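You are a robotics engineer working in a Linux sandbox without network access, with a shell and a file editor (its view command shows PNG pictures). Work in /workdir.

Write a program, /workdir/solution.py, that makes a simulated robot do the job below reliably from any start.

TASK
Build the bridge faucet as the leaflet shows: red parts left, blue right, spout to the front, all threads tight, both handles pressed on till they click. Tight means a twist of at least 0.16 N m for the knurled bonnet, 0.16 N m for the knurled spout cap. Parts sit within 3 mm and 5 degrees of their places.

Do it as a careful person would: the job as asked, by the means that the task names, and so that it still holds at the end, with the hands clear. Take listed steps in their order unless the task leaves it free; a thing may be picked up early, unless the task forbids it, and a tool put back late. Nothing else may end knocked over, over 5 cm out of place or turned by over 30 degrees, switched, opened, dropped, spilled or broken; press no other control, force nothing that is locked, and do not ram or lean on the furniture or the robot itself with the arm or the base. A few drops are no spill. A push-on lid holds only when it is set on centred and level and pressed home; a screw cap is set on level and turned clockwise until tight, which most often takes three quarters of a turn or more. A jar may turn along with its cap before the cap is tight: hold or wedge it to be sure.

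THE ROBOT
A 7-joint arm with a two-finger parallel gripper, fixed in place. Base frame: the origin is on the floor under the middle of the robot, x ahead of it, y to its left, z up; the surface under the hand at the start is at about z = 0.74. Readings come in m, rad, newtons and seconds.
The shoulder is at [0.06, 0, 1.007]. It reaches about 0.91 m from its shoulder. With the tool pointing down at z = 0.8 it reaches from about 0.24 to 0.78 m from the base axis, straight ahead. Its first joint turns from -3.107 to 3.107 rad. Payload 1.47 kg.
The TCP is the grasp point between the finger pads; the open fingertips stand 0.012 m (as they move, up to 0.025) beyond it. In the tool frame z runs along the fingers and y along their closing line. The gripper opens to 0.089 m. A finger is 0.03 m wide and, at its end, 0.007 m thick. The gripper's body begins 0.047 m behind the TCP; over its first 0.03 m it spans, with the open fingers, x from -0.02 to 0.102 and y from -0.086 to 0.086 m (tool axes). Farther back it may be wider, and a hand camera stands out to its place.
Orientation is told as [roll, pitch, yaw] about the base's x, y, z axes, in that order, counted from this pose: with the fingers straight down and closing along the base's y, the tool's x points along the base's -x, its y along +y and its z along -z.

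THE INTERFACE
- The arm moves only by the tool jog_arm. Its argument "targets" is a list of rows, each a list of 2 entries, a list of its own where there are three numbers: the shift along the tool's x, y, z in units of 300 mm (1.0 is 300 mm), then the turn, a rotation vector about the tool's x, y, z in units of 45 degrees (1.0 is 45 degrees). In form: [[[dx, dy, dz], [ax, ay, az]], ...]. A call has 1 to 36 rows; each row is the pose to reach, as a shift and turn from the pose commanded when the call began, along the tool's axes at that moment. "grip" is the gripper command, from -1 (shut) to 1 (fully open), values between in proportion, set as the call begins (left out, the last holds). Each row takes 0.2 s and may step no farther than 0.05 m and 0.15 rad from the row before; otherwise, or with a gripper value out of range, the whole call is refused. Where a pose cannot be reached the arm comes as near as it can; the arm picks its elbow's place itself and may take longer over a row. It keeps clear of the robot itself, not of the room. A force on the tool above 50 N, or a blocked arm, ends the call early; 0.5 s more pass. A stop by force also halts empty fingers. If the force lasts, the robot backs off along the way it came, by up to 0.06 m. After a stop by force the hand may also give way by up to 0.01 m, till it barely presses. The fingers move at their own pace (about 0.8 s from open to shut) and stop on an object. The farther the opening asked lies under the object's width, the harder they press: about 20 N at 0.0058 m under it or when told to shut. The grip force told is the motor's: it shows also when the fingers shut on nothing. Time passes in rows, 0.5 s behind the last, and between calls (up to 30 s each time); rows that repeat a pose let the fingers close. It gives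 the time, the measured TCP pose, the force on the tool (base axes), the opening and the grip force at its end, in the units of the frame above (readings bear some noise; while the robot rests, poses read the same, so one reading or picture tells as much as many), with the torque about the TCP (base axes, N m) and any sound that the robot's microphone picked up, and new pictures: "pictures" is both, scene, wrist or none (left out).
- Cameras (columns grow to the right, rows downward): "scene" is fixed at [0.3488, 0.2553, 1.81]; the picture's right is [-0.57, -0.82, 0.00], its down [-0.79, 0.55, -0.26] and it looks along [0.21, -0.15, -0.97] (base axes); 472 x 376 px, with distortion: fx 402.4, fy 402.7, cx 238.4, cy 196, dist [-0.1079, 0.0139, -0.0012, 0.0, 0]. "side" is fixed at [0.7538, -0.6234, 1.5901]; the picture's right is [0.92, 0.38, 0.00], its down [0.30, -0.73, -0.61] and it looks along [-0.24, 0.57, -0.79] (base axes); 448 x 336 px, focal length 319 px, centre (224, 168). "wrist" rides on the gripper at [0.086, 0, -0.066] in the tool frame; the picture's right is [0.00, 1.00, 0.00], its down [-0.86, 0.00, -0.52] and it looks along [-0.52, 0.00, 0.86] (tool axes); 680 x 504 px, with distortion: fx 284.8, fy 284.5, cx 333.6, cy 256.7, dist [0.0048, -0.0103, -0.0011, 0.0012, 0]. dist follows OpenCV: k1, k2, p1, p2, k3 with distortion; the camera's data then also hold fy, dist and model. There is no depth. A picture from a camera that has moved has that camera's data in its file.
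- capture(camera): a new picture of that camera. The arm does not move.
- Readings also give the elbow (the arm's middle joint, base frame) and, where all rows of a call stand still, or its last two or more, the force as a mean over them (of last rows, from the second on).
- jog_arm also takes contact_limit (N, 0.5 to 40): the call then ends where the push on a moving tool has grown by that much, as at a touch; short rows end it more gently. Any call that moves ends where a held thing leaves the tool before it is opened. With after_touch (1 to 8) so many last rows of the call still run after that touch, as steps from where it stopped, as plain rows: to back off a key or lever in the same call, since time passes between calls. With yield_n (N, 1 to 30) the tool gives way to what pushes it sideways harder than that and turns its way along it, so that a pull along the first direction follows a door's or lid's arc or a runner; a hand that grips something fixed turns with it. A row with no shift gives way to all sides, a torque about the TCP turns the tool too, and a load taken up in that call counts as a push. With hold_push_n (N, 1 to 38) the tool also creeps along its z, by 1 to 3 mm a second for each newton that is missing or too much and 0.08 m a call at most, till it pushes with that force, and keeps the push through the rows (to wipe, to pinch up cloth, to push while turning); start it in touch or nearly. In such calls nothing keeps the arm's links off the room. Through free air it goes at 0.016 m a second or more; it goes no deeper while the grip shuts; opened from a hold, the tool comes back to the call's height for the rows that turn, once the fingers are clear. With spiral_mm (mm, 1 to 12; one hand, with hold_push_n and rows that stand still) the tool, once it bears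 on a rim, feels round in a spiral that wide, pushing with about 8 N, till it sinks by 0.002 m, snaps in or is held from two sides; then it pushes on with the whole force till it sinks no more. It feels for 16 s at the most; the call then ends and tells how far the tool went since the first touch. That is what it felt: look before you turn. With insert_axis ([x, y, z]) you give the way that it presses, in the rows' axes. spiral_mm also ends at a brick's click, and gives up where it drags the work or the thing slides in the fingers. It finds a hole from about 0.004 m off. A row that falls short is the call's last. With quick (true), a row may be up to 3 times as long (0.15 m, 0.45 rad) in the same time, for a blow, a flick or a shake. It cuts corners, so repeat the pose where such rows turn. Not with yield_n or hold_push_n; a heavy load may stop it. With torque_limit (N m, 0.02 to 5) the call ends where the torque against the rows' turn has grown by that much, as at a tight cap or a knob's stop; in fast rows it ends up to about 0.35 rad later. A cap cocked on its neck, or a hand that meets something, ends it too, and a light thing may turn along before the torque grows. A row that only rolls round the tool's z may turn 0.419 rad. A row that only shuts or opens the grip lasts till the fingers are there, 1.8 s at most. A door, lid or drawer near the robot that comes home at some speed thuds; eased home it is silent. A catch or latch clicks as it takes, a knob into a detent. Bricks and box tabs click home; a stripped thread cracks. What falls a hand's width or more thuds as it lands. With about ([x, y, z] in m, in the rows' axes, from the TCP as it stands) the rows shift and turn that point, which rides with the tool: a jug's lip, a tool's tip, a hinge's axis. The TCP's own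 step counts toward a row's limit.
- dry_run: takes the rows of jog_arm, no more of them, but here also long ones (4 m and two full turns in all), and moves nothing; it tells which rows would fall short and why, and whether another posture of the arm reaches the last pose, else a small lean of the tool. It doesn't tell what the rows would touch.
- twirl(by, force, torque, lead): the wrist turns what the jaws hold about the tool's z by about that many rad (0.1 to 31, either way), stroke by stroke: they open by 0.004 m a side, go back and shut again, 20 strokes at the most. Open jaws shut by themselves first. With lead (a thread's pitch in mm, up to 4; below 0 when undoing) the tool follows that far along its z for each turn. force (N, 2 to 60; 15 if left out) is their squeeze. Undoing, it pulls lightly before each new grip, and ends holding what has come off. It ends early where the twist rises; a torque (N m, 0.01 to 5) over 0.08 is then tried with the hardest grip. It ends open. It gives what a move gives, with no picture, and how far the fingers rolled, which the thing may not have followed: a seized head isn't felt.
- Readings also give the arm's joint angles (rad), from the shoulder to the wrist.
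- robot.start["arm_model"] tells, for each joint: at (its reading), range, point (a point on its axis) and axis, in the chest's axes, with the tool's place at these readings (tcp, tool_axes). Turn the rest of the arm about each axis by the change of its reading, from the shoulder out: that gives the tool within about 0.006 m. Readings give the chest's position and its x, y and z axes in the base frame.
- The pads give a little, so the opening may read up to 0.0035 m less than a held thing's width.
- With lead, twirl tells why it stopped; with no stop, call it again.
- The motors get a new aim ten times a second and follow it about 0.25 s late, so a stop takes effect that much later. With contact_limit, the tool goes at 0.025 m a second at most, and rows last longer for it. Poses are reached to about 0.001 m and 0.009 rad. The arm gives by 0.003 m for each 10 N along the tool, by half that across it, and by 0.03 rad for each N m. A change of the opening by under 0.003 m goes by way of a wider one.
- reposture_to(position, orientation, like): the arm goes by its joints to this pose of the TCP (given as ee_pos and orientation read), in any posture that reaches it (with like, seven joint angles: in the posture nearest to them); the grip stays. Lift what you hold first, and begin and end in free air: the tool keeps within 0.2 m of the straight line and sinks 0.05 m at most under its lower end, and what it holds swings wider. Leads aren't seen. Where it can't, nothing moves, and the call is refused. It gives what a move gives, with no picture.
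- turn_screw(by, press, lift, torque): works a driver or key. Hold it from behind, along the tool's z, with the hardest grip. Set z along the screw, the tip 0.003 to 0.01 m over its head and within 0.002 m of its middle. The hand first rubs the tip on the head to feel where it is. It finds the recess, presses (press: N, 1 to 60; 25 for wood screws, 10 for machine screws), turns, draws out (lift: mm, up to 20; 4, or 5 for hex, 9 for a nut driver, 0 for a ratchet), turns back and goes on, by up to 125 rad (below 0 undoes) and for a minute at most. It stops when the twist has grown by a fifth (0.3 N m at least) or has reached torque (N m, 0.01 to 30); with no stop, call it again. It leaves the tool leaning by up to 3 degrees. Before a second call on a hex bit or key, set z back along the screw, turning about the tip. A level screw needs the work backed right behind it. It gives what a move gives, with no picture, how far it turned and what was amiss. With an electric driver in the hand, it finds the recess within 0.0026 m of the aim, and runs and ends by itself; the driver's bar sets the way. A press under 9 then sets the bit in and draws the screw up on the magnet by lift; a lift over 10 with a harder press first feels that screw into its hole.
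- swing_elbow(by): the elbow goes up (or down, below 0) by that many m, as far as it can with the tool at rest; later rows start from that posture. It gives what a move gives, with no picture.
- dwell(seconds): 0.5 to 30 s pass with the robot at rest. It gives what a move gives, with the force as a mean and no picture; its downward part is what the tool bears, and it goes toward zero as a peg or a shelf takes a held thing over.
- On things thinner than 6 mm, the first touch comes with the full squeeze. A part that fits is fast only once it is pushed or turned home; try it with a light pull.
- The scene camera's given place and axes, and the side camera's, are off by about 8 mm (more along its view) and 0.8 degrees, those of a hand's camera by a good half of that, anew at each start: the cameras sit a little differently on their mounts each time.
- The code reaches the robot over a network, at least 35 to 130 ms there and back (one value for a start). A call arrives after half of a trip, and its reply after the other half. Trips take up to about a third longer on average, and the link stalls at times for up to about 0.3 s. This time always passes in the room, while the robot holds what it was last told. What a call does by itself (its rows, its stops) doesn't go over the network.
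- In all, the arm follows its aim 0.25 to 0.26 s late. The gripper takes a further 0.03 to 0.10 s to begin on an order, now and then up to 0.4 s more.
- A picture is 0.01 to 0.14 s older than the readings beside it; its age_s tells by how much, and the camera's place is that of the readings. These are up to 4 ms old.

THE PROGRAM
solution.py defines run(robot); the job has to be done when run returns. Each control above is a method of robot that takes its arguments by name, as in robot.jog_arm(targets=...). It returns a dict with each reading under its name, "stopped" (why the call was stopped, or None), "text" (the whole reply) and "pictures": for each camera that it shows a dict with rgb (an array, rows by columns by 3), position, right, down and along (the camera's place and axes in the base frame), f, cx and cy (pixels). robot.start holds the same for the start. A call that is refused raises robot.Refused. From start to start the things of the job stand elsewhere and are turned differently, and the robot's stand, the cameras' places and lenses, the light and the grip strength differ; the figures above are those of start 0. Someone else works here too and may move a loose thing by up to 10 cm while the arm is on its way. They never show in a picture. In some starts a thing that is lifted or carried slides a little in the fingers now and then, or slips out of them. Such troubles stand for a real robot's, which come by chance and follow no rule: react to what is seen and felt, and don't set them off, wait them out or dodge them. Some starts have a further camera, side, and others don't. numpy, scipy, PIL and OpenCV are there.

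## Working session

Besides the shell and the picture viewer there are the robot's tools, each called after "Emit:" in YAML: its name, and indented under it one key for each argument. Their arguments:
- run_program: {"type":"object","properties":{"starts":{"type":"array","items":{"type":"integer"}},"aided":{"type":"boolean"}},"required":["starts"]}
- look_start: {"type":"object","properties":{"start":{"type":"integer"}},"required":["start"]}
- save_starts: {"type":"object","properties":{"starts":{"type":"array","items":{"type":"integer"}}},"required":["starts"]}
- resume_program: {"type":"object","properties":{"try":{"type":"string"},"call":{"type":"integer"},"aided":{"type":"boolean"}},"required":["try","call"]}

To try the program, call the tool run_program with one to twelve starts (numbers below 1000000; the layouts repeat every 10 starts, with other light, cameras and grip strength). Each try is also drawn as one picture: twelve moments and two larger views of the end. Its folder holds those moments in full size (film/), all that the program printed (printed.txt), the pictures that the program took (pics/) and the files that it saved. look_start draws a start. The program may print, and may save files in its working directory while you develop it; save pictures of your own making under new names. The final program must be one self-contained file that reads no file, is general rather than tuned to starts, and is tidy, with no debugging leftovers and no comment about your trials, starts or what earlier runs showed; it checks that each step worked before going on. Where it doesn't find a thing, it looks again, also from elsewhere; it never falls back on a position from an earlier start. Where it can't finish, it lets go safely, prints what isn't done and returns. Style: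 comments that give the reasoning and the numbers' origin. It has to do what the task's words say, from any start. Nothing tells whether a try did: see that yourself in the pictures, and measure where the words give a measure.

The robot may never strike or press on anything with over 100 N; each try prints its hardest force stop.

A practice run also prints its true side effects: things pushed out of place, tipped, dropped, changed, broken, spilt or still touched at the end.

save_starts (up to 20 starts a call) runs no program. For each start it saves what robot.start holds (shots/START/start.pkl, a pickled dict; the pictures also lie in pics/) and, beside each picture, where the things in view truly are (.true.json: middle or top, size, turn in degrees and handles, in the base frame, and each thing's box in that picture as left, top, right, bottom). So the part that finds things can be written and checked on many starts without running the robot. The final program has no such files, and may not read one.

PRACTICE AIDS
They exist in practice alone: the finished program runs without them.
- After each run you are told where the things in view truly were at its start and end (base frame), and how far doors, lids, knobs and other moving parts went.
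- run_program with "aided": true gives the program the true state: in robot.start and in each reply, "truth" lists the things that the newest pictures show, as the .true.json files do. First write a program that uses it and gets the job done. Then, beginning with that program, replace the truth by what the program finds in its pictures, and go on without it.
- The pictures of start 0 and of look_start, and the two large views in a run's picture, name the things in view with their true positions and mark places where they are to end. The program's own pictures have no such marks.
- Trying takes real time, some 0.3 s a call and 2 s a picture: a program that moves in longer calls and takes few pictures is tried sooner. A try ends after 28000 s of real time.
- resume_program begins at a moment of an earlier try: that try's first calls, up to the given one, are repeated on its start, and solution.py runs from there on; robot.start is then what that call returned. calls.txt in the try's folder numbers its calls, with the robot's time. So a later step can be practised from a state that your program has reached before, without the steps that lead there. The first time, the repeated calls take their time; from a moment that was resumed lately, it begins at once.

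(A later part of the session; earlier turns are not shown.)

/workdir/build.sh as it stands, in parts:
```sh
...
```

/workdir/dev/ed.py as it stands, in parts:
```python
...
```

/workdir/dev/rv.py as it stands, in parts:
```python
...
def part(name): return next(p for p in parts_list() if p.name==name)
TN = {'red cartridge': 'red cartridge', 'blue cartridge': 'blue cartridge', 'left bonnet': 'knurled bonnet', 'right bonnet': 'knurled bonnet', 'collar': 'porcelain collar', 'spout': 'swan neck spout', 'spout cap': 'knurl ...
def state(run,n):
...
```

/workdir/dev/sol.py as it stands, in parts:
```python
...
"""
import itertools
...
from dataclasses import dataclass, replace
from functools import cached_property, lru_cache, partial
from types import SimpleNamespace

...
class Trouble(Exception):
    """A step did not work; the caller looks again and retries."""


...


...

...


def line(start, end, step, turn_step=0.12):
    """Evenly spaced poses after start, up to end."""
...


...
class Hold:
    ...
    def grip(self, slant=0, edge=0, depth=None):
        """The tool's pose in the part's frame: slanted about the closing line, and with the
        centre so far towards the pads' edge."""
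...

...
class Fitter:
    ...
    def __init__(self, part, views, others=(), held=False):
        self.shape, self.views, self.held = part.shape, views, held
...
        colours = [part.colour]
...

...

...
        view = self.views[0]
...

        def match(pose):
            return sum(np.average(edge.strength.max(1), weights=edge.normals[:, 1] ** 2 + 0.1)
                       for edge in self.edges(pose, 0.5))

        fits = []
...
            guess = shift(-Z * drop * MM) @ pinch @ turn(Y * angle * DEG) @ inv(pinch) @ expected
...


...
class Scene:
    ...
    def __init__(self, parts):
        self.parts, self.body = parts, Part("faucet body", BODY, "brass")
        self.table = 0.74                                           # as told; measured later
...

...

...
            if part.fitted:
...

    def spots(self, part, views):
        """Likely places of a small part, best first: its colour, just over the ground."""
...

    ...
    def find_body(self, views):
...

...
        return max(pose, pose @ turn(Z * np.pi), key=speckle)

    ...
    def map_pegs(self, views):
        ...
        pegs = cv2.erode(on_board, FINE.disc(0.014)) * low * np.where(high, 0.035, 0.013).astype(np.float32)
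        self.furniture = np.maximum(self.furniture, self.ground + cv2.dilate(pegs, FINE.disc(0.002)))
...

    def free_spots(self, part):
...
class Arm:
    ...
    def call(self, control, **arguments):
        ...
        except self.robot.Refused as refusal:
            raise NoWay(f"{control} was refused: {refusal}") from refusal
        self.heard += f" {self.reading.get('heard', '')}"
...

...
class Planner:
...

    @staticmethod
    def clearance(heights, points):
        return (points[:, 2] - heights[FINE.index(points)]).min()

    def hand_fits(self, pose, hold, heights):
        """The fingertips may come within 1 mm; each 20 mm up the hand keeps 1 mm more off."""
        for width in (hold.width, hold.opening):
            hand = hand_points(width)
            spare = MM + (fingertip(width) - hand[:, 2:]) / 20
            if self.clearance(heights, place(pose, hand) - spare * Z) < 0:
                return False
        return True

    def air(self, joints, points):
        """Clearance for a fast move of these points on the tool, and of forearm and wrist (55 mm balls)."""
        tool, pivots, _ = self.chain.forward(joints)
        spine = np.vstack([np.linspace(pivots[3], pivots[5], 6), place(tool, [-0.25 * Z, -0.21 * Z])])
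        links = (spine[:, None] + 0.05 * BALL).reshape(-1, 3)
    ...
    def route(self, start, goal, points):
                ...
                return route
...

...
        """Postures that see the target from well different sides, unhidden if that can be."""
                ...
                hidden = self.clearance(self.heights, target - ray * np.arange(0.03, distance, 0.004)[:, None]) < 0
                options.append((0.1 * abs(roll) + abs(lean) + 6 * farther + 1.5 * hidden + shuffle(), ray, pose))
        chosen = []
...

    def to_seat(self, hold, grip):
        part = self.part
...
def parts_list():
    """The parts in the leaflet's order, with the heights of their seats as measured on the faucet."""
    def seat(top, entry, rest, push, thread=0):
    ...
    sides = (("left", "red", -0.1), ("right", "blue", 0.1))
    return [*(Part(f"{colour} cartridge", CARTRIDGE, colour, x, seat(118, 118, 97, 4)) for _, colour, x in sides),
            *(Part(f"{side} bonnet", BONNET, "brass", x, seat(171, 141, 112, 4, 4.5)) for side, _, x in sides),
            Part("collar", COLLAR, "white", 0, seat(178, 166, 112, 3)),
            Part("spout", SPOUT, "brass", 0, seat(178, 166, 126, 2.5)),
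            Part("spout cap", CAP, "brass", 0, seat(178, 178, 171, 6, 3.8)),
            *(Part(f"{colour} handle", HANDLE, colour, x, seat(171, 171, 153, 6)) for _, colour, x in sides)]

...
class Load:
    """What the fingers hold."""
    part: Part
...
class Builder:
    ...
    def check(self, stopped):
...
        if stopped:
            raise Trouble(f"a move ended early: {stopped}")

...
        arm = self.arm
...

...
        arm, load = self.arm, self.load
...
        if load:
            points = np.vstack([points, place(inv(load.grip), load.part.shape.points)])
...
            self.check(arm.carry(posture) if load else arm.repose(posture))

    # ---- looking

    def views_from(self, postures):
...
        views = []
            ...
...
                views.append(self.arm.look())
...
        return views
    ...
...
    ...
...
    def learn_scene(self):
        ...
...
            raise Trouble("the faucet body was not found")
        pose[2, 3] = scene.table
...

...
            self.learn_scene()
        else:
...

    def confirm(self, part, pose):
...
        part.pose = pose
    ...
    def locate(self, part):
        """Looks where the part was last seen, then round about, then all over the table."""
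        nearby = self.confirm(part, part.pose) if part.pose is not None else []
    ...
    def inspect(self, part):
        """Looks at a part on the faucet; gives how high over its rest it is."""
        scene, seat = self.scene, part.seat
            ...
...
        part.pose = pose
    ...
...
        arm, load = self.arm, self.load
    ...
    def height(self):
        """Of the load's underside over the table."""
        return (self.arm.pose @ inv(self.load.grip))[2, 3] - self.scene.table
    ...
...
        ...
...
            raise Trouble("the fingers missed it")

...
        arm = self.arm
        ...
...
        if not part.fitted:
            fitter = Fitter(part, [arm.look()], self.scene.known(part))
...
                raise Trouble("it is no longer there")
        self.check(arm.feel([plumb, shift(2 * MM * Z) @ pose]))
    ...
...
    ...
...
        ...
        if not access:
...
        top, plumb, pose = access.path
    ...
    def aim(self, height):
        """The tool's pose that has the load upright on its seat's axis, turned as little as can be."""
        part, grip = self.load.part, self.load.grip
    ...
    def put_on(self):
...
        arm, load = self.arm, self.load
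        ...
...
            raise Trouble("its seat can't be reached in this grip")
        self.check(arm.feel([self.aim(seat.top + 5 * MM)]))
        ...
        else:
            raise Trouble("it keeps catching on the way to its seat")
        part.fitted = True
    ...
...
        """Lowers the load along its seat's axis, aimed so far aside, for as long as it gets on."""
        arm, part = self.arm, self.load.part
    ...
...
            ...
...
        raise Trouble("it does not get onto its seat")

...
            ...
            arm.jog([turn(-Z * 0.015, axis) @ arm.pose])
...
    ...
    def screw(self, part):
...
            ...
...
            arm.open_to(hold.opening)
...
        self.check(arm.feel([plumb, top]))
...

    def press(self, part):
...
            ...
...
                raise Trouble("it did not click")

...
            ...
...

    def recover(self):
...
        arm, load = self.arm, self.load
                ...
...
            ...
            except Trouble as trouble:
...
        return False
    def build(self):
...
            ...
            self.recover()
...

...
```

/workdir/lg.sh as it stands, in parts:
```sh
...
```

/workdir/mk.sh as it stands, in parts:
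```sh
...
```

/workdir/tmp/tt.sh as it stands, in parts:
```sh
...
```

```bash
cd /workdir && cat > tmp/e2.py <<'EOF'
import sys; sys.path.insert(0,'/workdir/dev')
from ed import *
between('''    def in_hand(self, expected):''',None,'''    def in_hand(self, expected, drops):
        """Where a held part is. It can slide down by about one of the drops (mm), pivot about the
        closing line and spin about its own axis. The camera sees the first two as a shift up
        or down, so the edges that run across tell; of like fits the least change is taken."""
        view = self.views[0]
        closing = view.tool[:3, 1]
        across = unit(np.cross(closing, expected[:3, 2]))
        pinch = shift(place(view.tool, Z * (fingertip(view.width) - 12 * MM)))
        pinch[:3, :3] = np.c_[across, closing, np.cross(across, closing)]
        # The spout hangs from a thin tube and pivots easily; the others hardly do.
        angles, doubt = ((0, -4, 4, -8, 8, -13, 13), 0.01) if self.shape is SPOUT else ((0, -6, 6, -13, 13), 0.02)

        def match(pose):
            return sum(np.average(edge.strength.max(1), weights=edge.normals[:, 1] ** 2 + 0.1)
                       for edge in self.edges(pose, 0.5))

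        fits = []
        for drop, angle in itertools.product(drops, angles):
            guess = shift(-Z * drop * MM) @ pinch @ turn(Y * angle * DEG) @ inv(pinch) @ expected
            pose = self.refine(guess, (6, 4, 2, 2), (0.2, 0.1, 0.7, 0, 0.4, 0.3), pinch, 10)
            fits.append((match(pose) * (1 - 0.015 * abs(drop) - doubt * abs(angle)), pose))
        return max(fits, key=lambda pair: pair[0])[1]
''')
sub('''        self.loose = not (held or part.fitted)''','''        self.loose = not (held or part.fitted or part.shape is BODY)''')
sub('''Part("faucet body", BODY, "brass", fitted=True)''','''Part("faucet body", BODY, "brass")''')
sub('''    def spots(self, part, views):''','''    def move_body(self, pose):
        for part in self.parts:
            if part.fitted:
                part.pose = pose @ inv(self.body.pose) @ part.pose
        self.body.pose = pose

    def spots(self, part, views):''')
sub('''        self.furniture = np.maximum(self.furniture, self.ground + cv2.dilate(pegs, FINE.disc(0.002)))
''','''        self.furniture = np.maximum(self.furniture, self.ground + cv2.dilate(pegs, FINE.disc(0.002)))
        for part in self.known():
            if part.shape is SPOUT and not part.fitted and tilt_of(part.pose) < 10 * DEG:       # it hides its peg
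                self.furniture = stand_on(self.furniture, [lathe([(8, 0), (8, 35)])], part.pose)
''')
between('''    @staticmethod
    def awkwardness(pose):''','''    def to_seat(''','''    @staticmethod
    def cramped(pose):
        """From 0 to 1 as the wrist comes so near the arm's foot that the elbow is all but folded."""
        return ramp(-norm((place(pose, -0.25 * Z) - SHOULDER)[:2]), -0.33, -0.24)

    def awkwardness(self, pose):
        """Least with the fingers down or leaning away, and the last joint in mid-range."""
        away = outward(pose[:3, 3])
        return ((tilt_of(-pose) / (40 * DEG)) ** 2 - 0.3 * pose[:3, 2] @ away - 0.2 * pose[:3, 0] @ away
                + 4 * self.cramped(pose))

    def first_access(self, poses, hold, grip, straight):
        poses = sorted((pose for pose in poses if self.cramped(pose) < 1),
                       key=lambda pose: self.awkwardness(pose) - 0.5 * self.hand_fits(pose, hold, self.roomy))
        return next(filter(None, (self.access(pose, hold, grip, straight) for pose in poses)), None)

''')
EOF
python3 tmp/e2.py
cat > src/6_task.py <<'EOF'


# ---------------------------------------------------------------- the job

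HOME = pointing_down(np.array([0.33, 0, 1.15]))
# Bearing, distance and height from the base, and lean: six overlapping views of the table,
# from well above the tallest thing on it.
SURVEY = [pointing_down(np.array([SHOULDER[0] + far * np.cos(bearing), far * np.sin(bearing), height]), lean)
          for bearing, far, height, lean in ((0, 0.42, 1.1, 0.5), (-0.65, 0.48, 1.08, 0.5), (-0.35, 0.66, 1.06, 0.35),
                                             (0, 0.66, 1.06, 0.35), (0.35, 0.66, 1.06, 0.35), (0.65, 0.48, 1.08, 0.5))]
MATCH = 0.6                     # a true outline scores 0.7 and more, a chance one about 0.35
FAINT_MATCH = 0.45              # for a part on the faucet, where brass stands before brass
TWIST = 0.19                    # N m: the 0.16 asked for, and 2.5 times the noise of a mean of three readings
ATTEMPTS = 6
# Where a part catches on a rim it is tried again in rings, spaced by about the fits' play.
PECKS = [radius * MM * np.array([np.sin(angle), -np.cos(angle), 0]) for radius, count in ((0, 2), (0.8, 5), (1.6, 8))
         for angle in 2.4 * np.arange(count)]


def parts_list():
    """The parts in the leaflet's order, with the heights of their seats as measured on the faucet."""
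    def seat(top, entry, rest, push, thread=0):
        return Seat(top * MM, entry * MM, rest * MM, push, thread * MM)

    sides = (("left", "red", -0.1), ("right", "blue", 0.1))
    return [*(Part(f"{colour} cartridge", CARTRIDGE, colour, x, seat(118, 118, 97, 4)) for _, colour, x in sides),
            *(Part(f"{side} bonnet", BONNET, "brass", x, seat(171, 141, 112, 4, 4.5)) for side, _, x in sides),
            Part("collar", COLLAR, "white", 0, seat(178, 166, 112, 3)),
            Part("spout", SPOUT, "brass", 0, seat(178, 166, 126, 2.5)),
            Part("spout cap", CAP, "brass", 0, seat(178, 178, 171, 6, 3.8)),
            *(Part(f"{colour} handle", HANDLE, colour, x, seat(171, 171, 153, 6)) for _, colour, x in sides)]


@dataclass
class Load:
    """What the fingers hold."""
    part: Part
    hold: Hold
    grip: np.ndarray            # the tool's pose in the part's frame


class Builder:
    def __init__(self, robot):
        self.arm, self.scene, self.load = Arm(robot), Scene(parts_list()), None
        self.random, self.attempt = np.random.default_rng(0), 0

    # ---- moving

    def planner(self, but=None):
        return Planner(self.scene, self.arm.chain, but)

    def check(self, stopped):
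        if self.load and abs(self.arm.width - self.load.hold.width) > 5 * MM:
            raise Trouble("it slipped in the fingers or out of them")
        if stopped:
            raise Trouble(f"a move ended early: {stopped}")

    def travel(self, joints):
        """Goes to a posture through free air, after feeling its way up into it if need be."""
        arm, load = self.arm, self.load
        planner, points = self.planner(load and load.part), hand_points(round(arm.width, 3))
        if load:
            points = np.vstack([points, place(inv(load.grip), load.part.shape.points)])
        for inwards in (0, 0.03, 0.06):
            if (lack := -planner.air(arm.joints, points)) >= 0:
                way = Z * min(lack + 6 * MM, 0.2) - inwards * outward(arm.pose[:3, 3])
                self.check(arm.feel([shift(way) @ arm.pose], 12))
        for posture in planner.route(arm.joints, joints, points):
            self.check(arm.carry(posture) if load else arm.repose(posture))

    # ---- looking

    def views_from(self, postures):
        """With the fingers wide open, out of the picture. Two views do if one can't be got to."""
        views = []
        for joints in postures:
            with suppress(NoWay):
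                if self.arm.width < WIDE_OPEN - 3 * MM:
                    self.travel(self.arm.joints)
                    self.arm.open_to(WIDE_OPEN)
                self.travel(joints)
                views.append(self.arm.look())
        if len(views) < 2:
            raise Trouble("no place to look from")
        return views

    def survey(self):
        return self.views_from(self.arm.chain.solve(pose) for pose in SURVEY)

    def close_views(self, shape, pose):
        """From as near as the whole thing is seen well; from four sides for the body, which all fits rest on."""
        distance, count = {BODY: (0.3, 4), SPOUT: (0.26, 3)}.get(shape, (0.2, 3))
        return self.views_from(self.planner().viewpoints(place(pose, shape.middle), distance, count,
                                                         self.arm.mount, self.shuffle))

    def shuffle(self):
        """Added to the cost of each choice, so that a new attempt doesn't repeat the last one."""
        return 0.3 * self.attempt * self.random.random()

    def learn_scene(self):
        arm, scene = self.arm, self.scene
        views = self.survey()
        arm.camera.wood = np.median(chroma(views[0].rgb[:300]), (0, 1))     # mostly bare table
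        arm.calibrate(views)
        loose = [part for part in scene.parts if not part.fitted]
        for part in loose:
            part.pose = None
        close = self.close_views(BODY, scene.find_body(views))
        heights = arm.calibrate(views + close)[:, 2]
        scene.table = np.median(heights[abs(heights - scene.table) < 8 * MM])
        score, pose = Fitter(scene.body, close).best([scene.find_body(views)], UPRIGHT)
        if score < FAINT_MATCH:
            raise Trouble("the faucet body was not found")
        pose[2, 3] = scene.table
        scene.move_body(pose)
        scene.map_ground(views)
        # Large and plain things first, so that what they explain can't mislead the rest.
        for part in sorted(loose, key=lambda part: (SPOUT, HANDLE, CARTRIDGE, BONNET, CAP, COLLAR).index(part.shape)):
            part.pose = next((pose for score, pose in scene.candidates(part, views) if score > MATCH), None)
        scene.map_pegs(views)

    def fit_body(self, views):
        body = self.scene.body
        return Fitter(body, views, self.scene.known(body)).best([body.pose], RESTING)

    def measure_body(self):
        """The slab stands loose: it can creep under a twist, or be moved by someone."""
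        body = self.scene.body
        score, pose = self.fit_body(self.close_views(BODY, body.pose))
        if score < MATCH or apart(BODY, pose, body.pose) > 8 * MM:
            self.learn_scene()
        else:
            self.scene.move_body(pose)

    def confirm(self, part, pose):
        """Looks closely at a loose part where it should be, and forgets that place if it isn't there."""
        part.pose = pose
        try:
            views = self.close_views(part.shape, pose)
        finally:
            part.pose = None
        others = [] if part.shape is SPOUT else self.scene.ways_to_lie(part.shape, place(pose, part.shape.middle))
        score, pose = self.scene.fit_loose(part, views, [pose, *others])
        if score > MATCH:
            part.pose = pose
        return views

    def locate(self, part):
        """Looks where the part was last seen, then round about, then all over the table."""
        nearby = self.confirm(part, part.pose) if part.pose is not None else []
        for look in (lambda: nearby, self.survey):
            if part.pose is None and (views := look()):
                for score, pose in self.scene.candidates(part, views)[:3]:
                    if part.pose is None and score > FAINT_MATCH:
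                        self.confirm(part, pose)
        if part.pose is None:
            self.inspect(part)      # it may have fallen onto its own seat

    def inspect(self, part):
        """Looks at a part on the faucet; gives how high over its rest it is."""
        scene, seat = self.scene, part.seat
        guesses = [scene.seat_of(part, height) for height in np.arange(seat.rest, seat.top + 5 * MM, 5 * MM)]
        if part.fitted:
            guesses.insert(0, part.pose)
        part.pose, part.fitted = guesses[0], True
        views = self.close_views(part.shape, part.pose)
        fitter = Fitter(part, views, scene.known(part))
        score, pose = fitter.best(guesses, (1, 1, 1, 0.1, 0.1, 1))
        if score < MATCH:           # it may hang askew on the top of its seat
            askew = [scene.seat_of(part, seat.top - 4 * MM) @ turn(0.4 * np.array([np.cos(angle), np.sin(angle), 0]))
                     for angle in range(6)]
            score, pose = max((score, pose), fitter.best(askew, doubt=lambda pose: 0.15), key=lambda pair: pair[0])
        off = (inv(scene.seat_of(part, seat.rest)) @ pose)[:3, 3]
        if score < FAINT_MATCH or norm(off[:2]) > 15 * MM or off[2] < -seat.thread - 5 * MM:
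            part.pose, part.fitted = None, False
            raise Trouble("it is not to be seen")
        part.pose = pose
        return off[2]

    def measure_grip(self, grip, drops=(0, -3, 3, 6, 9, 13)):
        """Finds how the load has moved in the fingers since it had this grip."""
        arm, load = self.arm, self.load
        view = arm.look()
        self.check(None)
        expected, points = arm.pose @ inv(grip), load.part.shape.points
        pose = Fitter(load.part, [view], held=True).in_hand(expected, drops)
        moved = norm(view.project(place(pose, points)) - view.project(place(expected, points)), axis=1).max()
        # One view is no surer than the grip as it was planned: to 1 px on the spout, 3 px on small parts.
        load.grip = inv(pose) @ arm.pose if moved > (1 if load.part.shape is SPOUT else 3) else grip

    @property
    def height(self):
        """Of the load's underside over the table."""
        return (self.arm.pose @ inv(self.load.grip))[2, 3] - self.scene.table

    # ---- handling

    def pinch(self, pose, hold):
        """Shuts the fingers, centred to half a millimetre so that they don't drag the part."""
        self.arm.steer(np.zeros(3), pose[:3, 3], 0.5 * MM)
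        self.arm.open_to(0)
        if abs(self.arm.width - hold.width) > 4 * MM:       # the pads give by up to 3.5 mm
            raise Trouble("the fingers missed it")

    def grasp(self, part):
        """Takes hold of the part; gives the way there, and how to lay it down first if it must be."""
        arm = self.arm
        hold, grip, access, lying = self.planner(part).pick(self.shuffle)
        _, plumb, pose = access.path
        arm.open_to(hold.opening)
        self.travel(access.joints)
        if not part.fitted:
            fitter = Fitter(part, [arm.look()], self.scene.known(part))
            if fitter.score(fitter.refine(part.pose, (3, 2, 2), RESTING)) < 0.4 and fitter.views[0].shows(part.middle):
                raise Trouble("it is no longer there")
        self.check(arm.feel([plumb, shift(2 * MM * Z) @ pose]))
        self.pinch(pose, hold)
        part.pose = pose @ inv(grip)
        miss = inv(pose) @ arm.pose     # the pads take out what lies along their closing line
        self.load = Load(part, hold, grip @ shift(miss[:3, 3] * (1, 0, 1)) @ turn(rotvec_of(miss) * Y))
        return access.path, lying

    def fetch(self, part):
        """Picks the part up and takes it to its seat, or to where it can be gripped better."""
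        (top, plumb, pose), lying = self.grasp(part)
        part.fitted = False
        if tilt_of(part.pose) < 5 * DEG:        # it sags on its peg, and would bind there
            upright = turn(np.cross(part.pose[:3, 2], Z), place(part.pose, 17 * MM * Z))
            pose, plumb = upright @ pose, plumb @ inv(pose) @ upright @ pose
        self.check(self.arm.feel([shift(MM * Z) @ pose, plumb, top], 12))
        if lying is None:
            self.put_on()
        else:
            self.lay_down(lying)

    def lay_down(self, lying):
        arm, load = self.arm, self.load
        access = self.planner(load.part).to_table(load.hold, load.grip, lying)
        if not access:
            raise NoWay("no place to lay it down")
        top, plumb, pose = access.path
        self.travel(access.joints)
        self.check(arm.feel([plumb]))
        arm.feel([shift(-3 * MM * Z) @ pose], 3, 2 * MM)
        self.let_go([plumb, top])

    def let_go(self, way_up):
        arm, load, self.load = self.arm, self.load, None
        load.part.pose = arm.pose @ inv(load.grip)
        arm.open_to(load.hold.opening)
        self.check(arm.feel(way_up))

    def aim(self, height):
        """The tool's pose that has the load upright on its seat's axis, turned as little as can be."""
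        part, grip = self.load.part, self.load.grip
        seat = self.scene.seat_of(part, height)
        spin = spin_of(inv(seat) @ self.arm.pose @ inv(grip))
        if part.shape.period:
            spin -= wrap(spin, part.shape.period)
        return seat @ turn(Z * spin) @ grip

    def put_on(self):
        """Sets the load on its seat and lets go once it is home, or so far on that it can only slide home."""
        arm, load = self.arm, self.load
        part, seat = load.part, load.part.seat
        planner = self.planner(part)
        self.measure_grip(load.grip)
        access = planner.to_seat(load.hold, load.grip)
        if access:
            self.travel(access.joints)
            self.measure_grip(load.grip)
        if not access or not planner.hand_fits(self.aim(seat.rest + 4 * MM), load.hold, planner.heights):
            raise Trouble("its seat can't be reached in this grip")
        self.check(arm.feel([self.aim(seat.top + 5 * MM)]))
        arm.heard, carried = "", load.grip
        for count, peck in enumerate(PECKS):
            self.lower(self.scene.body.pose[:3, :3] @ peck, carried)
            self.check(None)
            if self.height < seat.rest + MM or count > 1 and self.height < (seat.rest + seat.entry) / 2:
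                break
            arm.feel([shift(4 * MM * Z) @ arm.pose], 12)
            self.measure_grip(carried, (0, -3, 3, 6))
        else:
            raise Trouble("it keeps catching on the way to its seat")
        part.fitted = True
        self.let_go([shift(Z * (access.path[1][2, 3] - access.path[2][2, 3])) @ arm.pose, access.path[0]])

    def lower(self, peck, carried):
        """Lowers the load along its seat's axis, aimed so far aside, for as long as it gets on."""
        arm, part = self.arm, self.load.part
        seat = part.seat
        if self.height > seat.entry:
            pose = shift(peck) @ self.aim(seat.entry + 2 * MM)
            if arm.feel([shift(2 * MM * Z) @ pose], seat.push, 2 * MM):
                return
            foot = inv(self.load.grip)[:3, 3]
            arm.steer(foot, place(pose, foot), 0.3 * MM)
        before = np.inf
        while seat.rest + MM < self.height < before - MM:
            before = self.height
            aside = peck if before > seat.entry else peck / 3
            arm.feel([shift(aside) @ self.aim(max(before - 8 * MM, seat.rest - 2 * MM))], seat.push, MM)
            if part.shape is SPOUT:     # it pivots in the fingers at a push too light to feel
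                self.measure_grip(carried, (0,))
            if self.height > seat.entry - 2 * MM:
                return

    # ---- the steps

    def install(self, part):
        """Till it is seen on its seat; a part that lies badly takes a round or two to turn over."""
        for _ in range(6):
            if not part.fitted:
                self.locate(part)
            if part.fitted and self.inspect(part) < 2 * MM:
                return
            self.fetch(part)
        raise Trouble("it does not get onto its seat")

    def tighten(self, axis, room):
        """Turns on by at most room, in steps so small that the twist can be read; gives the most that held.
        The pads slip at 0.2 to 0.3 N m, so the thread can't be stripped."""
        arm, twists, best = self.arm, [], 0
        for _ in range(min(50, int(room / 0.015))):
            arm.jog([turn(-Z * 0.015, axis) @ arm.pose])
            twists.append(arm.reading["wrist_torque"][2])
            best = max(best, sum(twists[-3:]) / 3)
            if best > 1.2 * TWIST or len(twists) > 15 and best < 0.06:      # tight, or still running free
                break
        return best

    def screw(self, part):
        """Turns a part down its thread, stroke by stroke, till it is felt to be tight and seen to be down."""
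        self.install(part)
        arm, hold = self.arm, part.shape.holds[0]
        access, angle = self.planner(part).strokes()
        top, plumb, start = access.path
        axis = self.scene.seat_of(part, 0)[:3, 3]
        pitch = part.seat.thread / (6 * np.pi)      # per radian
        arm.open_to(hold.opening)
        self.travel(access.joints)
        self.check(arm.feel([plumb]))
        turned, twist = 0, 0
        while twist < TWIST and turned < 10 * np.pi:
            pose = shift(Z * max(0, part.seat.thread - pitch * turned)) @ start
            self.check(arm.feel([pose]))
            self.pinch(pose, hold)
            pose = arm.pose
            # Half again the pitch keeps a light push on the thread. It runs at about 0.03 N m, so 0.14 is its end.
            if arm.jog([shift(-Z * 1.5 * pitch * a) @ turn(-Z * a, axis) @ pose for a in steps(0, angle, 0.1)],
                       torque_limit=0.14):
                twist = self.tighten(axis, angle - abs(spin_of(arm.pose @ inv(pose))))
            done = abs(spin_of(arm.pose @ inv(pose)))
            turned += max(done, 0.5)
            arm.open_to(hold.opening)
            self.check(arm.jog([turn(-Z * a, axis) @ pose for a in steps(done, 0, 0.13)]))
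        self.check(arm.feel([plumb, top]))
        self.measure_body()
        if twist < TWIST or self.inspect(part) > 2 * MM - part.seat.thread:
            raise Trouble(f"it did not screw down tight ({twist:.2f} N m)")

    def press(self, part):
        """A handle most often clicks as it is set on; else it is gripped again and pushed harder."""
        self.install(part)
        if "snap" not in self.arm.heard:
            (top, plumb, pose), _ = self.grasp(part)
            self.arm.feel([shift(-6 * MM * Z) @ pose], 12, MM)
            self.let_go([plumb, top])
            if "snap" not in self.arm.heard and self.inspect(part) > 0.7 * MM:
                raise Trouble("it did not click")

    def swivel(self, part):
        """The spout turns freely on its riser. 2.5 degrees would put its middle 3 mm off, so half that is let be."""
        for allowed in np.array([1.2, 1.2, 1.8, 2.4]) * DEG:
            self.install(part)
            off = spin_of(inv(self.scene.body.pose) @ part.pose)
            if abs(off) < allowed:
                return
            (top, plumb, _), _ = self.grasp(part)
            axis, pose = self.scene.body.pose[:3, 3], self.arm.pose
            way = [turn(-Z * angle, axis) for angle in steps(0, off, 0.05)]
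            self.check(self.arm.feel([swing @ pose for swing in way]))
            self.arm.steer(np.zeros(3), (way[-1] @ pose)[:3, 3], 0.5 * MM)
            self.let_go([way[-1] @ plumb, way[-1] @ top])
        raise Trouble("it does not stay pointing to the front")

    def recover(self):
        """Empties the hand without dropping anything."""
        arm, load = self.arm, self.load
        arm.jog([arm.pose] * 3)         # time for the fingers to shut, if the load has left them
        if load and arm.width < 4 * MM:
            self.load, load.part.fitted = None, False
            load.part.pose = self.scene.lay(load.part.shape, np.eye(4), arm.pose[:3, 3])
        elif load and load.part.fitted:
            self.let_go([shift(0.03 * Z) @ arm.pose])
        elif load:
            try:
                self.lay_down(load.part.pose)
            except NoWay:
                arm.feel([shift(-Z * self.height) @ arm.pose], 3)
                self.let_go([shift(0.03 * Z) @ arm.pose])
        elif arm.reading["gripper_force"] > 2:
            arm.open_to(arm.width + 8 * MM)

    def persist(self, name, step):
        """Tries a step several times; gives whether it worked."""
        for self.attempt in range(ATTEMPTS):
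            try:
                if self.attempt:
                    self.recover()
                    if self.scene.body.pose is not None:
                        self.measure_body()
                step()
                return True
            except Trouble as trouble:
                print(f"{name}: {trouble}")
        return False

    def build(self):
        ways = {BONNET: self.screw, CAP: self.screw, HANDLE: self.press, SPOUT: self.swivel}
        plan = {"finding the parts": self.learn_scene}
        plan.update((part.name, partial(ways.get(part.shape, self.install), part)) for part in self.scene.parts)
        plan["last look at the spout"] = plan["spout"]
        left = list(itertools.dropwhile(lambda name: self.persist(name, plan[name]), plan))
        try:
            self.recover()
            self.travel(self.arm.chain.solve(HOME))
        except Trouble as trouble:
            print(f"moving clear: {trouble}")
        print(f"Not done: {', '.join(left)}." if left else "The faucet is built.")


def run(robot):
    Builder(robot).build()
EOF
cat > tmp/e3.py <<'EOF'
import sys; sys.path.insert(0,'/workdir/dev')
from ed import *
sub("import itertools\n","import itertools\nfrom contextlib import suppress\n")
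sub("cached_property, lru_cache\n","cached_property, lru_cache, partial\n")
sub('''looks again and retries."""
''','''looks again and retries."""


class NoWay(Trouble):
    """The arm can't get there."""
''')
sub('raise Trouble("no free way for the arm")','raise NoWay("no free way for the arm")')
sub('raise Trouble(f"{control} was refused','raise NoWay(f"{control} was refused')
sub('''def line(start, end, step''','''def steps(start, end, step):
    """Evenly spaced numbers after start, up to end."""
    return np.linspace(start, end, int(abs(end - start) / step) + 2)[1:]


def line(start, end, step''')
sub('''    def viewpoints(self, target, distance, count, mount):''','''    def viewpoints(self, target, distance, count, mount, shuffle):''')
sub("6 * farther + 1.5 * hidden, ray","6 * farther + 1.5 * hidden + shuffle(), ray")
between('''    def travel(self, joints):''','''    # ---- looking''','''    def rise(self, planner, points):
        """Feels its way up, and if that doesn't do also inwards, till these points on the tool are in free air."""
        arm = self.arm
        for inwards in (0, 0.03, 0.06):
            if (lack := -planner.air(arm.joints, points)) >= 0:
                way = Z * min(lack + 6 * MM, 0.2) - inwards * outward(arm.pose[:3, 3])
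                self.check(arm.feel([shift(way) @ arm.pose], 12))

    def travel(self, joints, opening=None):
        """Goes to a posture through free air: with its load, or else with the fingers opened so wide."""
        arm, load = self.arm, self.load
        planner, points = self.planner(load and load.part), hand_points(opening or load.hold.width)
        if load:
            points = np.vstack([points, place(inv(load.grip), load.part.shape.points)])
        self.rise(planner, points)
        if opening and abs(arm.width - opening) > 1.5 * MM:
            arm.open_to(opening)
        for posture in planner.route(arm.joints, joints, points):
            self.check(arm.carry(posture) if load else arm.repose(posture))

''')
sub('''                if self.arm.width < WIDE_OPEN - 3 * MM:
                    self.travel(self.arm.joints)
                    self.arm.open_to(WIDE_OPEN)
                self.travel(joints)
''','''                self.travel(joints, WIDE_OPEN)
''')
sub('''        arm.open_to(hold.opening)
        self.travel(access.joints)
        if not part.fitted:''','''        self.travel(access.joints, hold.opening)
        if not part.fitted:''')
sub('''        arm.open_to(hold.opening)
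        self.travel(access.joints)
''','''        self.travel(access.joints, hold.opening)
''')
sub("self.travel(self.arm.chain.solve(HOME))","self.travel(self.arm.chain.solve(HOME), WIDE_OPEN)")
between('''    def fit_body(self, views):''','''    def confirm(''','''    def measure_body(self):
        """The slab stands loose: it can creep under a twist, or be moved by someone."""
        body = self.scene.body
        fitter = Fitter(body, self.close_views(BODY, body.pose), self.scene.known(body))
        score, pose = fitter.best([body.pose], RESTING)
        if score < MATCH or abs(place(pose, SLAB) - place(body.pose, SLAB)).max() > 8 * MM:
            self.learn_scene()
        else:
            self.scene.move_body(pose)

''')
sub('''        score, pose = Fitter(self.body, views).best(self.sweeps(self.body, views), UPRIGHT)
        return score, max(''','''        _, pose = Fitter(self.body, views).best(self.sweeps(self.body, views), UPRIGHT)
        return max(''')
EOF
python3 tmp/e3.py; sed -i "s/'survey', 'find_body')/'survey', 'measure_body', 'grasp')/" dev/hooks.py
cat >> dev/hooks.py <<'EOF'
@_wrap(Builder, 'tighten')
def _(old, s, *a):
    n = _S.n; r = old(s, *a); _log(f'  tighten {_S.n-n} {r:.2f} grip {s.arm.reading["gripper_force"]}'); return r
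EOF
sed -i "s|tilt if tilt is None else round(tilt / DEG)|tilt if tilt is None else round(tilt_of(tilt) / DEG)|; s|{s.part.shape.holds.index(hold)}|{[h.centre for h in s.part.shape.holds].index(hold.centre)}/{hold.slack*1e3:.0f}|" dev/hooks.py
sed -i 's/LOCATE|FETCH|PUT_ON|INSPECT/LOCATE|FETCH|PUT_ON|INSPECT|GRASP|MEASURE_BODY|PRESS|SWIVEL|SCREW/' lg.sh
./mk.sh; python3 -m pyflakes dev/sol.py 2>&1 | head; (bash tmp/tt.sh 2>&1 | tail -32 | cut -c1-200)
```

```text
python3.13: No module named pyflakes
Traceback (most recent call last):
  File "/workdir/tmp/t.py", line 6, in <module>
    sc,s.body.pose=s.find_body(S);f=Fitter(s.body,Bv);s.body.pose=f.refine(s.body.pose,freedom=UPRIGHT);e0=err(s.body,s.body.pose,T);o=f'{st} body {sc:.2f} {f.score(s.body.pose):.2f} |'
    ^^^^^^^^^^^^^^
ValueError: too many values to unpack (expected 2)
Traceback (most recent call last):
  File "/workdir/tmp/t.py", line 6, in <module>
    sc,s.body.pose=s.find_body(S);f=Fitter(s.body,Bv);s.body.pose=f.refine(s.body.pose,freedom=UPRIGHT);e0=err(s.body,s.body.pose,T);o=f'{st} body {sc:.2f} {f.score(s.body.pose):.2f} |'
    ^^^^^^^^^^^^^^
ValueError: too many values to unpack (expected 2)
Traceback (most recent call last):
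  File "<string>", line 4, in <module>
    fs=sorted(glob.glob('tmp/bad_*'))[:16];print([f[8:-4] for f in fs]);mont([cv2.imread(f) for f in fs],4,'tmp/m.png',1,False)
                                                                        ~~~~^^^^^^^^^^^^^^^^^^^^^^^^^^^^^^^^^^^^^^^^^^^^^^^^^^^
  File "/workdir/dev/mont.py", line 4, in mont
    h=max(i.shape[0] for i in ims);w=max(i.shape[1] for i in ims)
ValueError: max() iterable argument is empty
[]
```

```bash
cd /workdir && sed -i 's/sc,s.body.pose=s.find_body(S);/sc=0;s.body.pose=s.find_body(S);/' tmp/t.py && (bash tmp/tt.sh 2>&1 | tail -32 | cut -c1-220)
```

```text
10 body 0.00 0.92 | 1.07 0.96/0.42 0.98/0.10 0.97/0.44 0.98 1.14/1.12 1.12/0.36 0.86 1.22/0.57 | 1.12 0.97 0.98 0.99 0.99 1.15 1.13 1.03 1.25 20 
1 body 0.00 0.90 | 1.06 0.97/0.25 0.99/0.05 0.93/0.35 0.93 1.17/1.01 1.01/0.24 0.83 1.18/0.79 | 1.08 0.95 0.98 0.99 0.99 1.14 1.15 0.90 1.25 20 
2 body 0.00 0.90 | 1.02 0.98/0.12 0.99/0.12 0.98 0.96 1.14/1.11 1.11/0.21 0.77 1.30/0.69 | 1.09 0.98 0.98 0.99 0.93 1.09 1.04 0.85 1.32 19 
3 body 0.00 0.84 | 1.03 0.98/0.28 0.98/0.08 0.96/0.34 0.91 1.17/1.09 1.09/0.19 0.88 1.11/0.67 | 1.08 0.96 0.99 0.98 0.95 1.15 1.14 0.84 1.26 20 
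4 body 0.00 0.94 | 1.13 0.99/0.10 0.99/0.08 0.99 0.96 1.17/1.15 1.15/0.30 0.93 0.98/0.62 | 1.10 0.95 0.99 0.99 0.98 1.15 1.12 0.96 1.33 18 
5 body 0.00 0.92 | 1.02 0.95/0.65 0.97/0.10 0.95/0.69 0.97 1.37/1.17 1.17/0.32 0.82 1.00/0.65 | 1.10 0.96 0.99 0.98 0.99 1.30 1.16 0.84 1.19 20 
6 body 0.00 0.91 | 1.04 0.97/0.54 0.98/0.08 0.91/0.56 0.94 1.17/1.14 1.14/0.35 0.97 1.24/0.67 | 1.10 0.94 0.99 0.98 0.99 1.15 1.16 0.99 1.24 20 
7 body 0.00 0.85 | 1.03 0.98/0.62 0.97/0.05 0.96/0.65 0.91 1.17/1.11 1.11/0.22 0.93 1.19/0.68 | 1.08 0.97 0.99 0.97 0.98 1.13 1.09 0.90 1.24 20 
8 body 0.00 0.74 | 1.06 0.97/0.50 0.98/0.05 0.93/0.49 0.86 1.07/1.07 1.07/0.16 0.86 1.20/0.85 | 1.04 0.99 0.98 0.98 0.97 1.04 1.08 0.80 1.25 19 
     knurled spout cap 0.80 [ 1.  -0.4  2.6] 15.0 0
9 body 0.00 0.89 | 1.06 0.98/0.10 0.98/0.07 0.98 0.95 1.16/1.14 1.14/0.25 0.94 1.07/0.67 | 1.07 0.98 0.99 0.98 0.99 1.14 1.06 0.93 1.27 19 
11 body 0.00 0.82 | 1.04 0.96/0.08 0.99/0.08 0.95 0.73 1.14/0.89 0.89/0.18 0.86 1.20/0.80 | 1.09 0.94 0.95 0.98 0.99 1.09 0.95 0.85 1.25 19 
15 body 0.00 0.85 | 1.01 0.95/0.69 0.98/0.07 0.92/0.78 0.94 1.25/1.15 1.15/0.15 0.78 1.16/0.46 | 1.05 0.96 0.98 0.98 0.99 1.27 1.14 0.72 1.22 19 
['8_7']
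```

```bash
cd /workdir && cat > tmp/fp.py <<'EOF'
import sys,glob; sys.path.insert(0,'/workdir/dev')
from rv import *
cv2.setNumThreads(1)
NEXT={'red cartridge':'left bonnet','blue cartridge':'right bonnet','left bonnet':'red handle','right bonnet':'collar','collar':'spout','spout':'spout cap','faucet body':'red cartridge'}
def insp(s,p,V,own=None):
    seat=p.seat;G=[s.seat_of(p,h) for h in np.arange(seat.rest,seat.top+5*MM,5*MM)]
    if own is not None: G.insert(0,own)
    keep=p.pose,p.fitted;p.pose,p.fitted=G[0],True;f=Fitter(p,V,s.known(p));sc,po=f.best(G,(1,1,1,.1,.1,1))
    A=[s.seat_of(p,seat.top-4*MM)@turn(.4*np.array([np.cos(a),np.sin(a),0])) for a in range(6)];sc2,po2=f.best(A)
    col=np.mean([e.colour[e.outer,8:24].mean()-e.colour[e.outer,-20:].mean() for e in f.edges(po,4)] or [0])
    p.pose,p.fitted=keep;return f'{p.name[:7]} {sc:.2f}/{sc2:.2f} c{col:.2f} {mm((inv(s.seat_of(p,seat.rest))@po)[:3,3]).round().astype(int)}'
for run in sys.argv[1:]:
    s,d=state(run,min(int(g.split('/')[-1][:-4]) for g in glob.glob(f'/workdir/runs/{run}/state/*')));print(run);P={p.name:p for p in s.parts};seen=set()
    for name,held,ns,g,pose,bp in fits(run):
        if held or name in seen or (name=='faucet body' and len(ns)!=4): continue
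        seen.add(name);V=[view(run,n) for n in ns];o=''
        if name in P: o='T '+insp(s,P[name],V,g[0]);P[name].pose=pose;P[name].fitted=True
        print(f'{o:45s}','F '+insp(s,P[NEXT[name]],V) if name in NEXT else '')
EOF
python3 tmp/fp.py 017_start2 017_start7 > tmp/o1 & python3 tmp/fp.py 017_start8 017_start1 > tmp/o2; wait; cat tmp/o1 tmp/o2
```

```text
017_start2
                                              F red car 0.55/0.48 c0.16 [ 1  0 -9]
T red car 0.89/0.41 c0.43 [-1  0  0]          F left bo 0.56/0.20 c0.31 [ 1  0 -4]
T blue ca 0.89/0.37 c0.50 [0 0 0]             F right b 0.45/0.06 c0.29 [ 1  0 -3]
T left bo 0.80/0.24 c0.51 [ 1  0 -1]          F red han 0.19/0.21 c0.00 [0 2 1]
T right b 0.84/0.14 c0.47 [ 1  0 -2]          F collar 0.26/0.26 c0.03 [ 5 -3 25]
T collar 0.70/0.02 c0.54 [ 0 -1  0]           F spout 0.09/0.04 c-0.00 [-8 -5 -3]
T spout 0.92/0.31 c0.53 [0 0 0]               F spout c 0.43/0.75 c0.17 [ 6  3 -8]
T spout c 0.61/0.62 c0.38 [ 0  0 -2]          
T red han 0.96/0.96 c0.84 [0 0 0]             
T blue ha 0.94/0.94 c0.81 [0 0 0]             
017_start7
                                              F red car 0.47/0.60 c0.11 [  0   0 -10]
T red car 0.89/0.42 c0.57 [0 0 0]             F left bo 0.36/0.16 c0.22 [0 2 1]
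T blue ca 0.89/0.39 c0.48 [0 0 0]             F right b 0.43/0.11 c0.22 [ 0 -1 -4]
T left bo 0.82/0.14 c0.50 [ 1  0 -2]          F red han 0.25/0.24 c0.00 [1 0 2]
T right b 0.80/0.10 c0.46 [ 0 -1 -2]          F collar 0.21/0.05 c-0.06 [ 1  0 -7]
T collar 0.64/0.07 c0.57 [-1  0  1]           F spout 0.01/0.01 c0.01 [-6  4 -4]
T spout 0.92/0.22 c0.45 [0 0 0]               F spout c 0.41/0.42 c0.16 [-7 -1 -2]
T spout c 0.65/0.65 c0.35 [ 0 -1 -2]          
T red han 0.95/0.95 c0.90 [0 0 0]             
T blue ha 0.96/0.96 c0.83 [0 0 0]             
017_start8
                                              F red car 0.26/0.36 c0.08 [-2  1 -1]
T red car 0.76/0.37 c0.46 [-1  0  0]          F left bo 0.41/0.19 c0.25 [ 0  0 -2]
T blue ca 0.81/0.42 c0.37 [0 0 0]             F right b 0.38/0.19 c0.25 [ 0 -1 -1]
T left bo 0.79/0.17 c0.41 [-1  0 -3]          F red han 0.20/0.21 c0.00 [ 0 -3 -3]
T right b 0.76/0.18 c0.43 [-1 -1 -2]          F collar 0.08/0.03 c-0.06 [ 0  0 -5]
T collar 0.60/0.16 c0.65 [ 0 -1  3]           F spout 0.14/0.07 c0.05 [ 9 -2  0]
T spout 0.87/0.18 c0.43 [0 1 1]               F spout c 0.73/0.73 c0.50 [ -1   0 -19]
T spout c 0.62/0.66 c0.29 [-1  0 -2]          
T red han 0.95/0.95 c0.89 [0 0 0]             
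T blue ha 0.94/0.94 c0.82 [-1  0  0]          
017_start1
                                              F red car 0.30/0.37 c0.18 [ -2  -1 -15]
T red car 0.94/0.37 c0.54 [ 0 -1  0]          F left bo 0.46/0.10 c0.27 [-1  0 -3]
T blue ca 0.83/0.38 c0.48 [1 0 0]             F right b 0.43/0.25 c0.26 [ 0  0 -3]
T left bo 0.79/0.18 c0.44 [-1  0 -2]          F red han 0.20/0.19 c0.00 [-2  0  2]
T right b 0.76/0.23 c0.50 [-1  0 -1]          F collar 0.17/-0.15 c0.00 [ 0  0 -8]
T collar 0.64/0.02 c0.50 [-1  0  0]           F spout 0.06/0.10 c0.00 [-5  0 11]
T spout 0.98/0.20 c0.50 [0 0 0]               F spout c 0.41/0.49 c0.26 [-5  3 -4]
T spout c 0.70/0.69 c0.35 [-1  0 -2]          
T red han 0.97/0.97 c0.91 [0 0 0]             
T blue ha 0.95/0.95 c0.87 [0 0 0]             
```

```bash
cd /workdir && cat > tmp/e4.py <<'EOF'
import sys; sys.path.insert(0,'/workdir/dev')
from ed import *
between('''        fitter = Fitter(part, views, scene.known(part))
        score, pose = fitter.best(guesses, (1''','''    def measure_grip(''','''        home = inv(scene.seat_of(part, seat.rest))

        def doubt(pose):
            """The faucet's own brass has like outlines, beside the seat and under it."""
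            off = (home @ pose)[:3, 3]
            return norm(off[:2]) > 3 * MM + 0.3 * max(0, off[2]) or off[2] < -seat.thread - 4 * MM

        fitter = Fitter(part, views, scene.known(part))
        score, pose = fitter.best(guesses, (1, 1, 1, 0.1, 0.1, 1), doubt)
        if score < (FAINT_MATCH if part.shape in (COLLAR, CAP) else MATCH):
            # It may hang askew on the top of its seat, where it would stand out clearly.
            score, pose = fitter.best([guesses[-2] @ turn(Z * angle) @ turn(0.4 * X) @ turn(-Z * angle)
                                       for angle in range(6)], doubt=doubt)
            if score < 0.8:
                part.pose, part.fitted = None, False
                raise Trouble("it is not to be seen")
        part.pose = pose
        return (home @ pose)[2, 3]

''')
sub("FAINT_MATCH = 0.45              # for a part on the faucet, where brass stands before brass","FAINT_MATCH = 0.5               # for what is far off, or stands before brass")
sub('''    def pinch(self, pose, hold):''','''    def pinch(self, part, hold, pose):''')
sub('''# the pads give by up to 3.5 mm
''','''# the pads give by up to 3.5 mm
            if part.fitted:
                part.pose, part.fitted = None, False
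''')
sub('''        self.pinch(pose, hold)
        part.pose''','''        self.pinch(part, hold, pose)
        part.pose''')
sub('''            self.pinch(pose, hold)
''','''            self.pinch(part, hold, pose)
''')
EOF
python3 tmp/e4.py; ./mk.sh
```

```text
(no output)
```

Emit:
run_program:
  starts: [0,1,4,5]
  aided: true

```text
start 0: the program ran to its end; ended at 1384 s after 732 calls; force stops 0; side effects: none; picture: runs/018_start0/film.png
truly, at the start (base frame, m): faucet body on its granite slab middle [0.67, 0.083, 0.829], turned 126.0 degrees; red cartridge middle [0.728, -0.282, 0.791], turned -109.0 degrees; blue cartridge middle [0.722, 0.308, 0.791], turned -99.0 degrees; porcelain collar middle [0.524, 0.306, 0.761], turned -34.0 degrees; swan neck spout middle [0.536, -0.272, 0.815], turned -19.0 degrees; knurled bonnet middle [0.478, 0.11, 0.757], turned 77.0 degrees; hot handle middle [0.667, 0.366, 0.769], turned 70.0 degrees; knurled bonnet middle [0.493, -0.116, 0.757], turned -78.0 degrees; cold handle middle [0.636, -0.386, 0.769], turned -114.0 degrees; knurled spout cap middle [0.423, 0.422, 0.752], turned 73.0 degrees; spout board middle [0.604, -0.303, 0.764], turned -109.0 degrees
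truly, at the end (base frame, m): faucet body on its granite slab middle [0.67, 0.083, 0.829], turned 126.0 degrees; red cartridge middle [0.711, -0.011, 0.874], turned -79.0 degrees; blue cartridge middle [0.594, 0.15, 0.874], turned -104.0 degrees; porcelain collar middle [0.653, 0.069, 0.859], turned -66.0 degrees; swan neck spout middle [0.707, 0.108, 0.928], turned 126.0 degrees; knurled bonnet middle [0.711, -0.011, 0.864], turned 50.0 degrees; hot handle middle [0.711, -0.011, 0.908], turned 36.0 degrees; knurled bonnet middle [0.594, 0.15, 0.864], turned 13.0 degrees; cold handle middle [0.594, 0.15, 0.908], turned -54.0 degrees; knurled spout cap middle [0.652, 0.07, 0.925], turned -39.0 degrees
The faucet is built.

start 1: the program ran to its end; ended at 1339 s after 695 calls; force stops 0; side effects: none; picture: runs/018_start1/film.png
truly, at the start (base frame, m): faucet body on its granite slab middle [0.483, -0.075, 0.829], turned -3.0 degrees; red cartridge middle [0.707, -0.282, 0.791], turned -99.0 degrees; blue cartridge middle [0.725, 0.229, 0.791], turned -87.0 degrees; porcelain collar middle [0.636, 0.29, 0.761], turned -26.0 degrees; swan neck spout middle [0.516, -0.303, 0.815], turned -9.0 degrees; knurled bonnet middle [0.546, 0.421, 0.763], turned 129.0 degrees; hot handle middle [0.662, 0.17, 0.769], turned -100.0 degrees; knurled bonnet middle [0.656, -0.289, 0.771], turned -78.0 degrees; cold handle middle [0.61, -0.382, 0.769], turned -99.0 degrees; knurled spout cap middle [0.516, 0.124, 0.758], turned -88.0 degrees; collar board middle [0.612, 0.283, 0.753], turned -87.0 degrees
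truly, at the end (base frame, m): faucet body on its granite slab middle [0.483, -0.076, 0.829], turned -3.0 degrees; red cartridge middle [0.385, -0.048, 0.874], turned -77.0 degrees; blue cartridge middle [0.584, -0.059, 0.874], turned -109.0 degrees; porcelain collar middle [0.485, -0.054, 0.859], turned -72.0 degrees; swan neck spout middle [0.482, -0.121, 0.928], turned -2.0 degrees; knurled bonnet middle [0.584, -0.059, 0.864], turned 43.0 degrees; hot handle middle [0.384, -0.049, 0.908], turned -93.0 degrees; knurled bonnet middle [0.384, -0.049, 0.864], turned -63.0 degrees; cold handle middle [0.584, -0.059, 0.908], turned -92.0 degrees; knurled spout cap middle [0.484, -0.054, 0.925], turned -96.0 degrees
spout cap: it is no longer there
The faucet is built.

start 4: the program ran to its end; ended at 1329 s after 715 calls; force stops 0; side effects: none; picture: runs/018_start4/film.png
truly, at the start (base frame, m): faucet body on its granite slab middle [0.632, -0.165, 0.829], turned -88.0 degrees; red cartridge middle [0.744, -0.42, 0.791], turned -96.0 degrees; blue cartridge middle [0.73, 0.065, 0.791], turned -90.0 degrees; porcelain collar middle [0.473, -0.049, 0.747], turned 153.0 degrees; swan neck spout middle [0.555, -0.454, 0.815], turned -6.0 degrees; knurled bonnet middle [0.522, -0.212, 0.757], turned 103.0 degrees; hot handle middle [0.754, 0.157, 0.769], turned 102.0 degrees; knurled bonnet middle [0.737, -0.221, 0.757], turned 58.0 degrees; cold handle middle [0.637, -0.521, 0.769], turned 175.0 degrees; knurled spout cap middle [0.643, 0.266, 0.758], turned 87.0 degrees; collar board middle [0.62, 0.125, 0.753], turned -90.0 degrees
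truly, at the end (base frame, m): faucet body on its granite slab middle [0.632, -0.165, 0.829], turned -88.0 degrees; red cartridge middle [0.65, -0.065, 0.874], turned -77.0 degrees; blue cartridge middle [0.656, -0.264, 0.874], turned -125.0 degrees; porcelain collar middle [0.654, -0.165, 0.859], turned -170.0 degrees; swan neck spout middle [0.587, -0.167, 0.928], turned -88.0 degrees; knurled bonnet middle [0.657, -0.264, 0.864], turned 109.0 degrees; hot handle middle [0.651, -0.064, 0.908], turned 92.0 degrees; knurled bonnet middle [0.651, -0.064, 0.864], turned 87.0 degrees; cold handle middle [0.657, -0.264, 0.908], turned -179.0 degrees; knurled spout cap middle [0.654, -0.164, 0.925], turned 0.0 degrees
The faucet is built.

start 5: the program ran to its end; ended at 1378 s after 757 calls; force stops 0; side effects: none; picture: runs/018_start5/film.png
truly, at the start (base frame, m): faucet body on its granite slab middle [0.64, -0.085, 0.829], turned -177.0 degrees; red cartridge middle [0.705, -0.246, 0.791], turned -94.0 degrees; blue cartridge middle [0.707, 0.301, 0.791], turned -97.0 degrees; porcelain collar middle [0.534, 0.066, 0.747], turned -16.0 degrees; swan neck spout middle [0.517, -0.287, 0.815], turned -4.0 degrees; knurled bonnet middle [0.72, 0.159, 0.759], turned 165.0 degrees; hot handle middle [0.649, 0.099, 0.755], turned -158.0 degrees; knurled bonnet middle [0.573, -0.206, 0.771], turned 79.0 degrees; cold handle middle [0.618, -0.356, 0.769], turned -94.0 degrees; knurled spout cap middle [0.736, 0.11, 0.758], turned -53.0 degrees; spout board middle [0.592, -0.299, 0.764], turned -94.0 degrees; leaflet middle [0.907, -0.012, 0.873], turned -88.0 degrees
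truly, at the end (base frame, m): faucet body on its granite slab middle [0.64, -0.085, 0.829], turned -177.0 degrees; red cartridge middle [0.741, -0.101, 0.874], turned -85.0 degrees; blue cartridge middle [0.541, -0.112, 0.874], turned -134.0 degrees; porcelain collar middle [0.642, -0.107, 0.859], turned -36.0 degrees; swan neck spout middle [0.638, -0.04, 0.928], turned -177.0 degrees; knurled bonnet middle [0.741, -0.101, 0.864], turned 79.0 degrees; hot handle middle [0.741, -0.101, 0.908], turned -86.0 degrees; knurled bonnet middle [0.541, -0.112, 0.864], turned 97.0 degrees; cold handle middle [0.541, -0.112, 0.908], turned -87.0 degrees; knurled spout cap middle [0.641, -0.107, 0.925], turned -155.0 degrees
The faucet is built.
```

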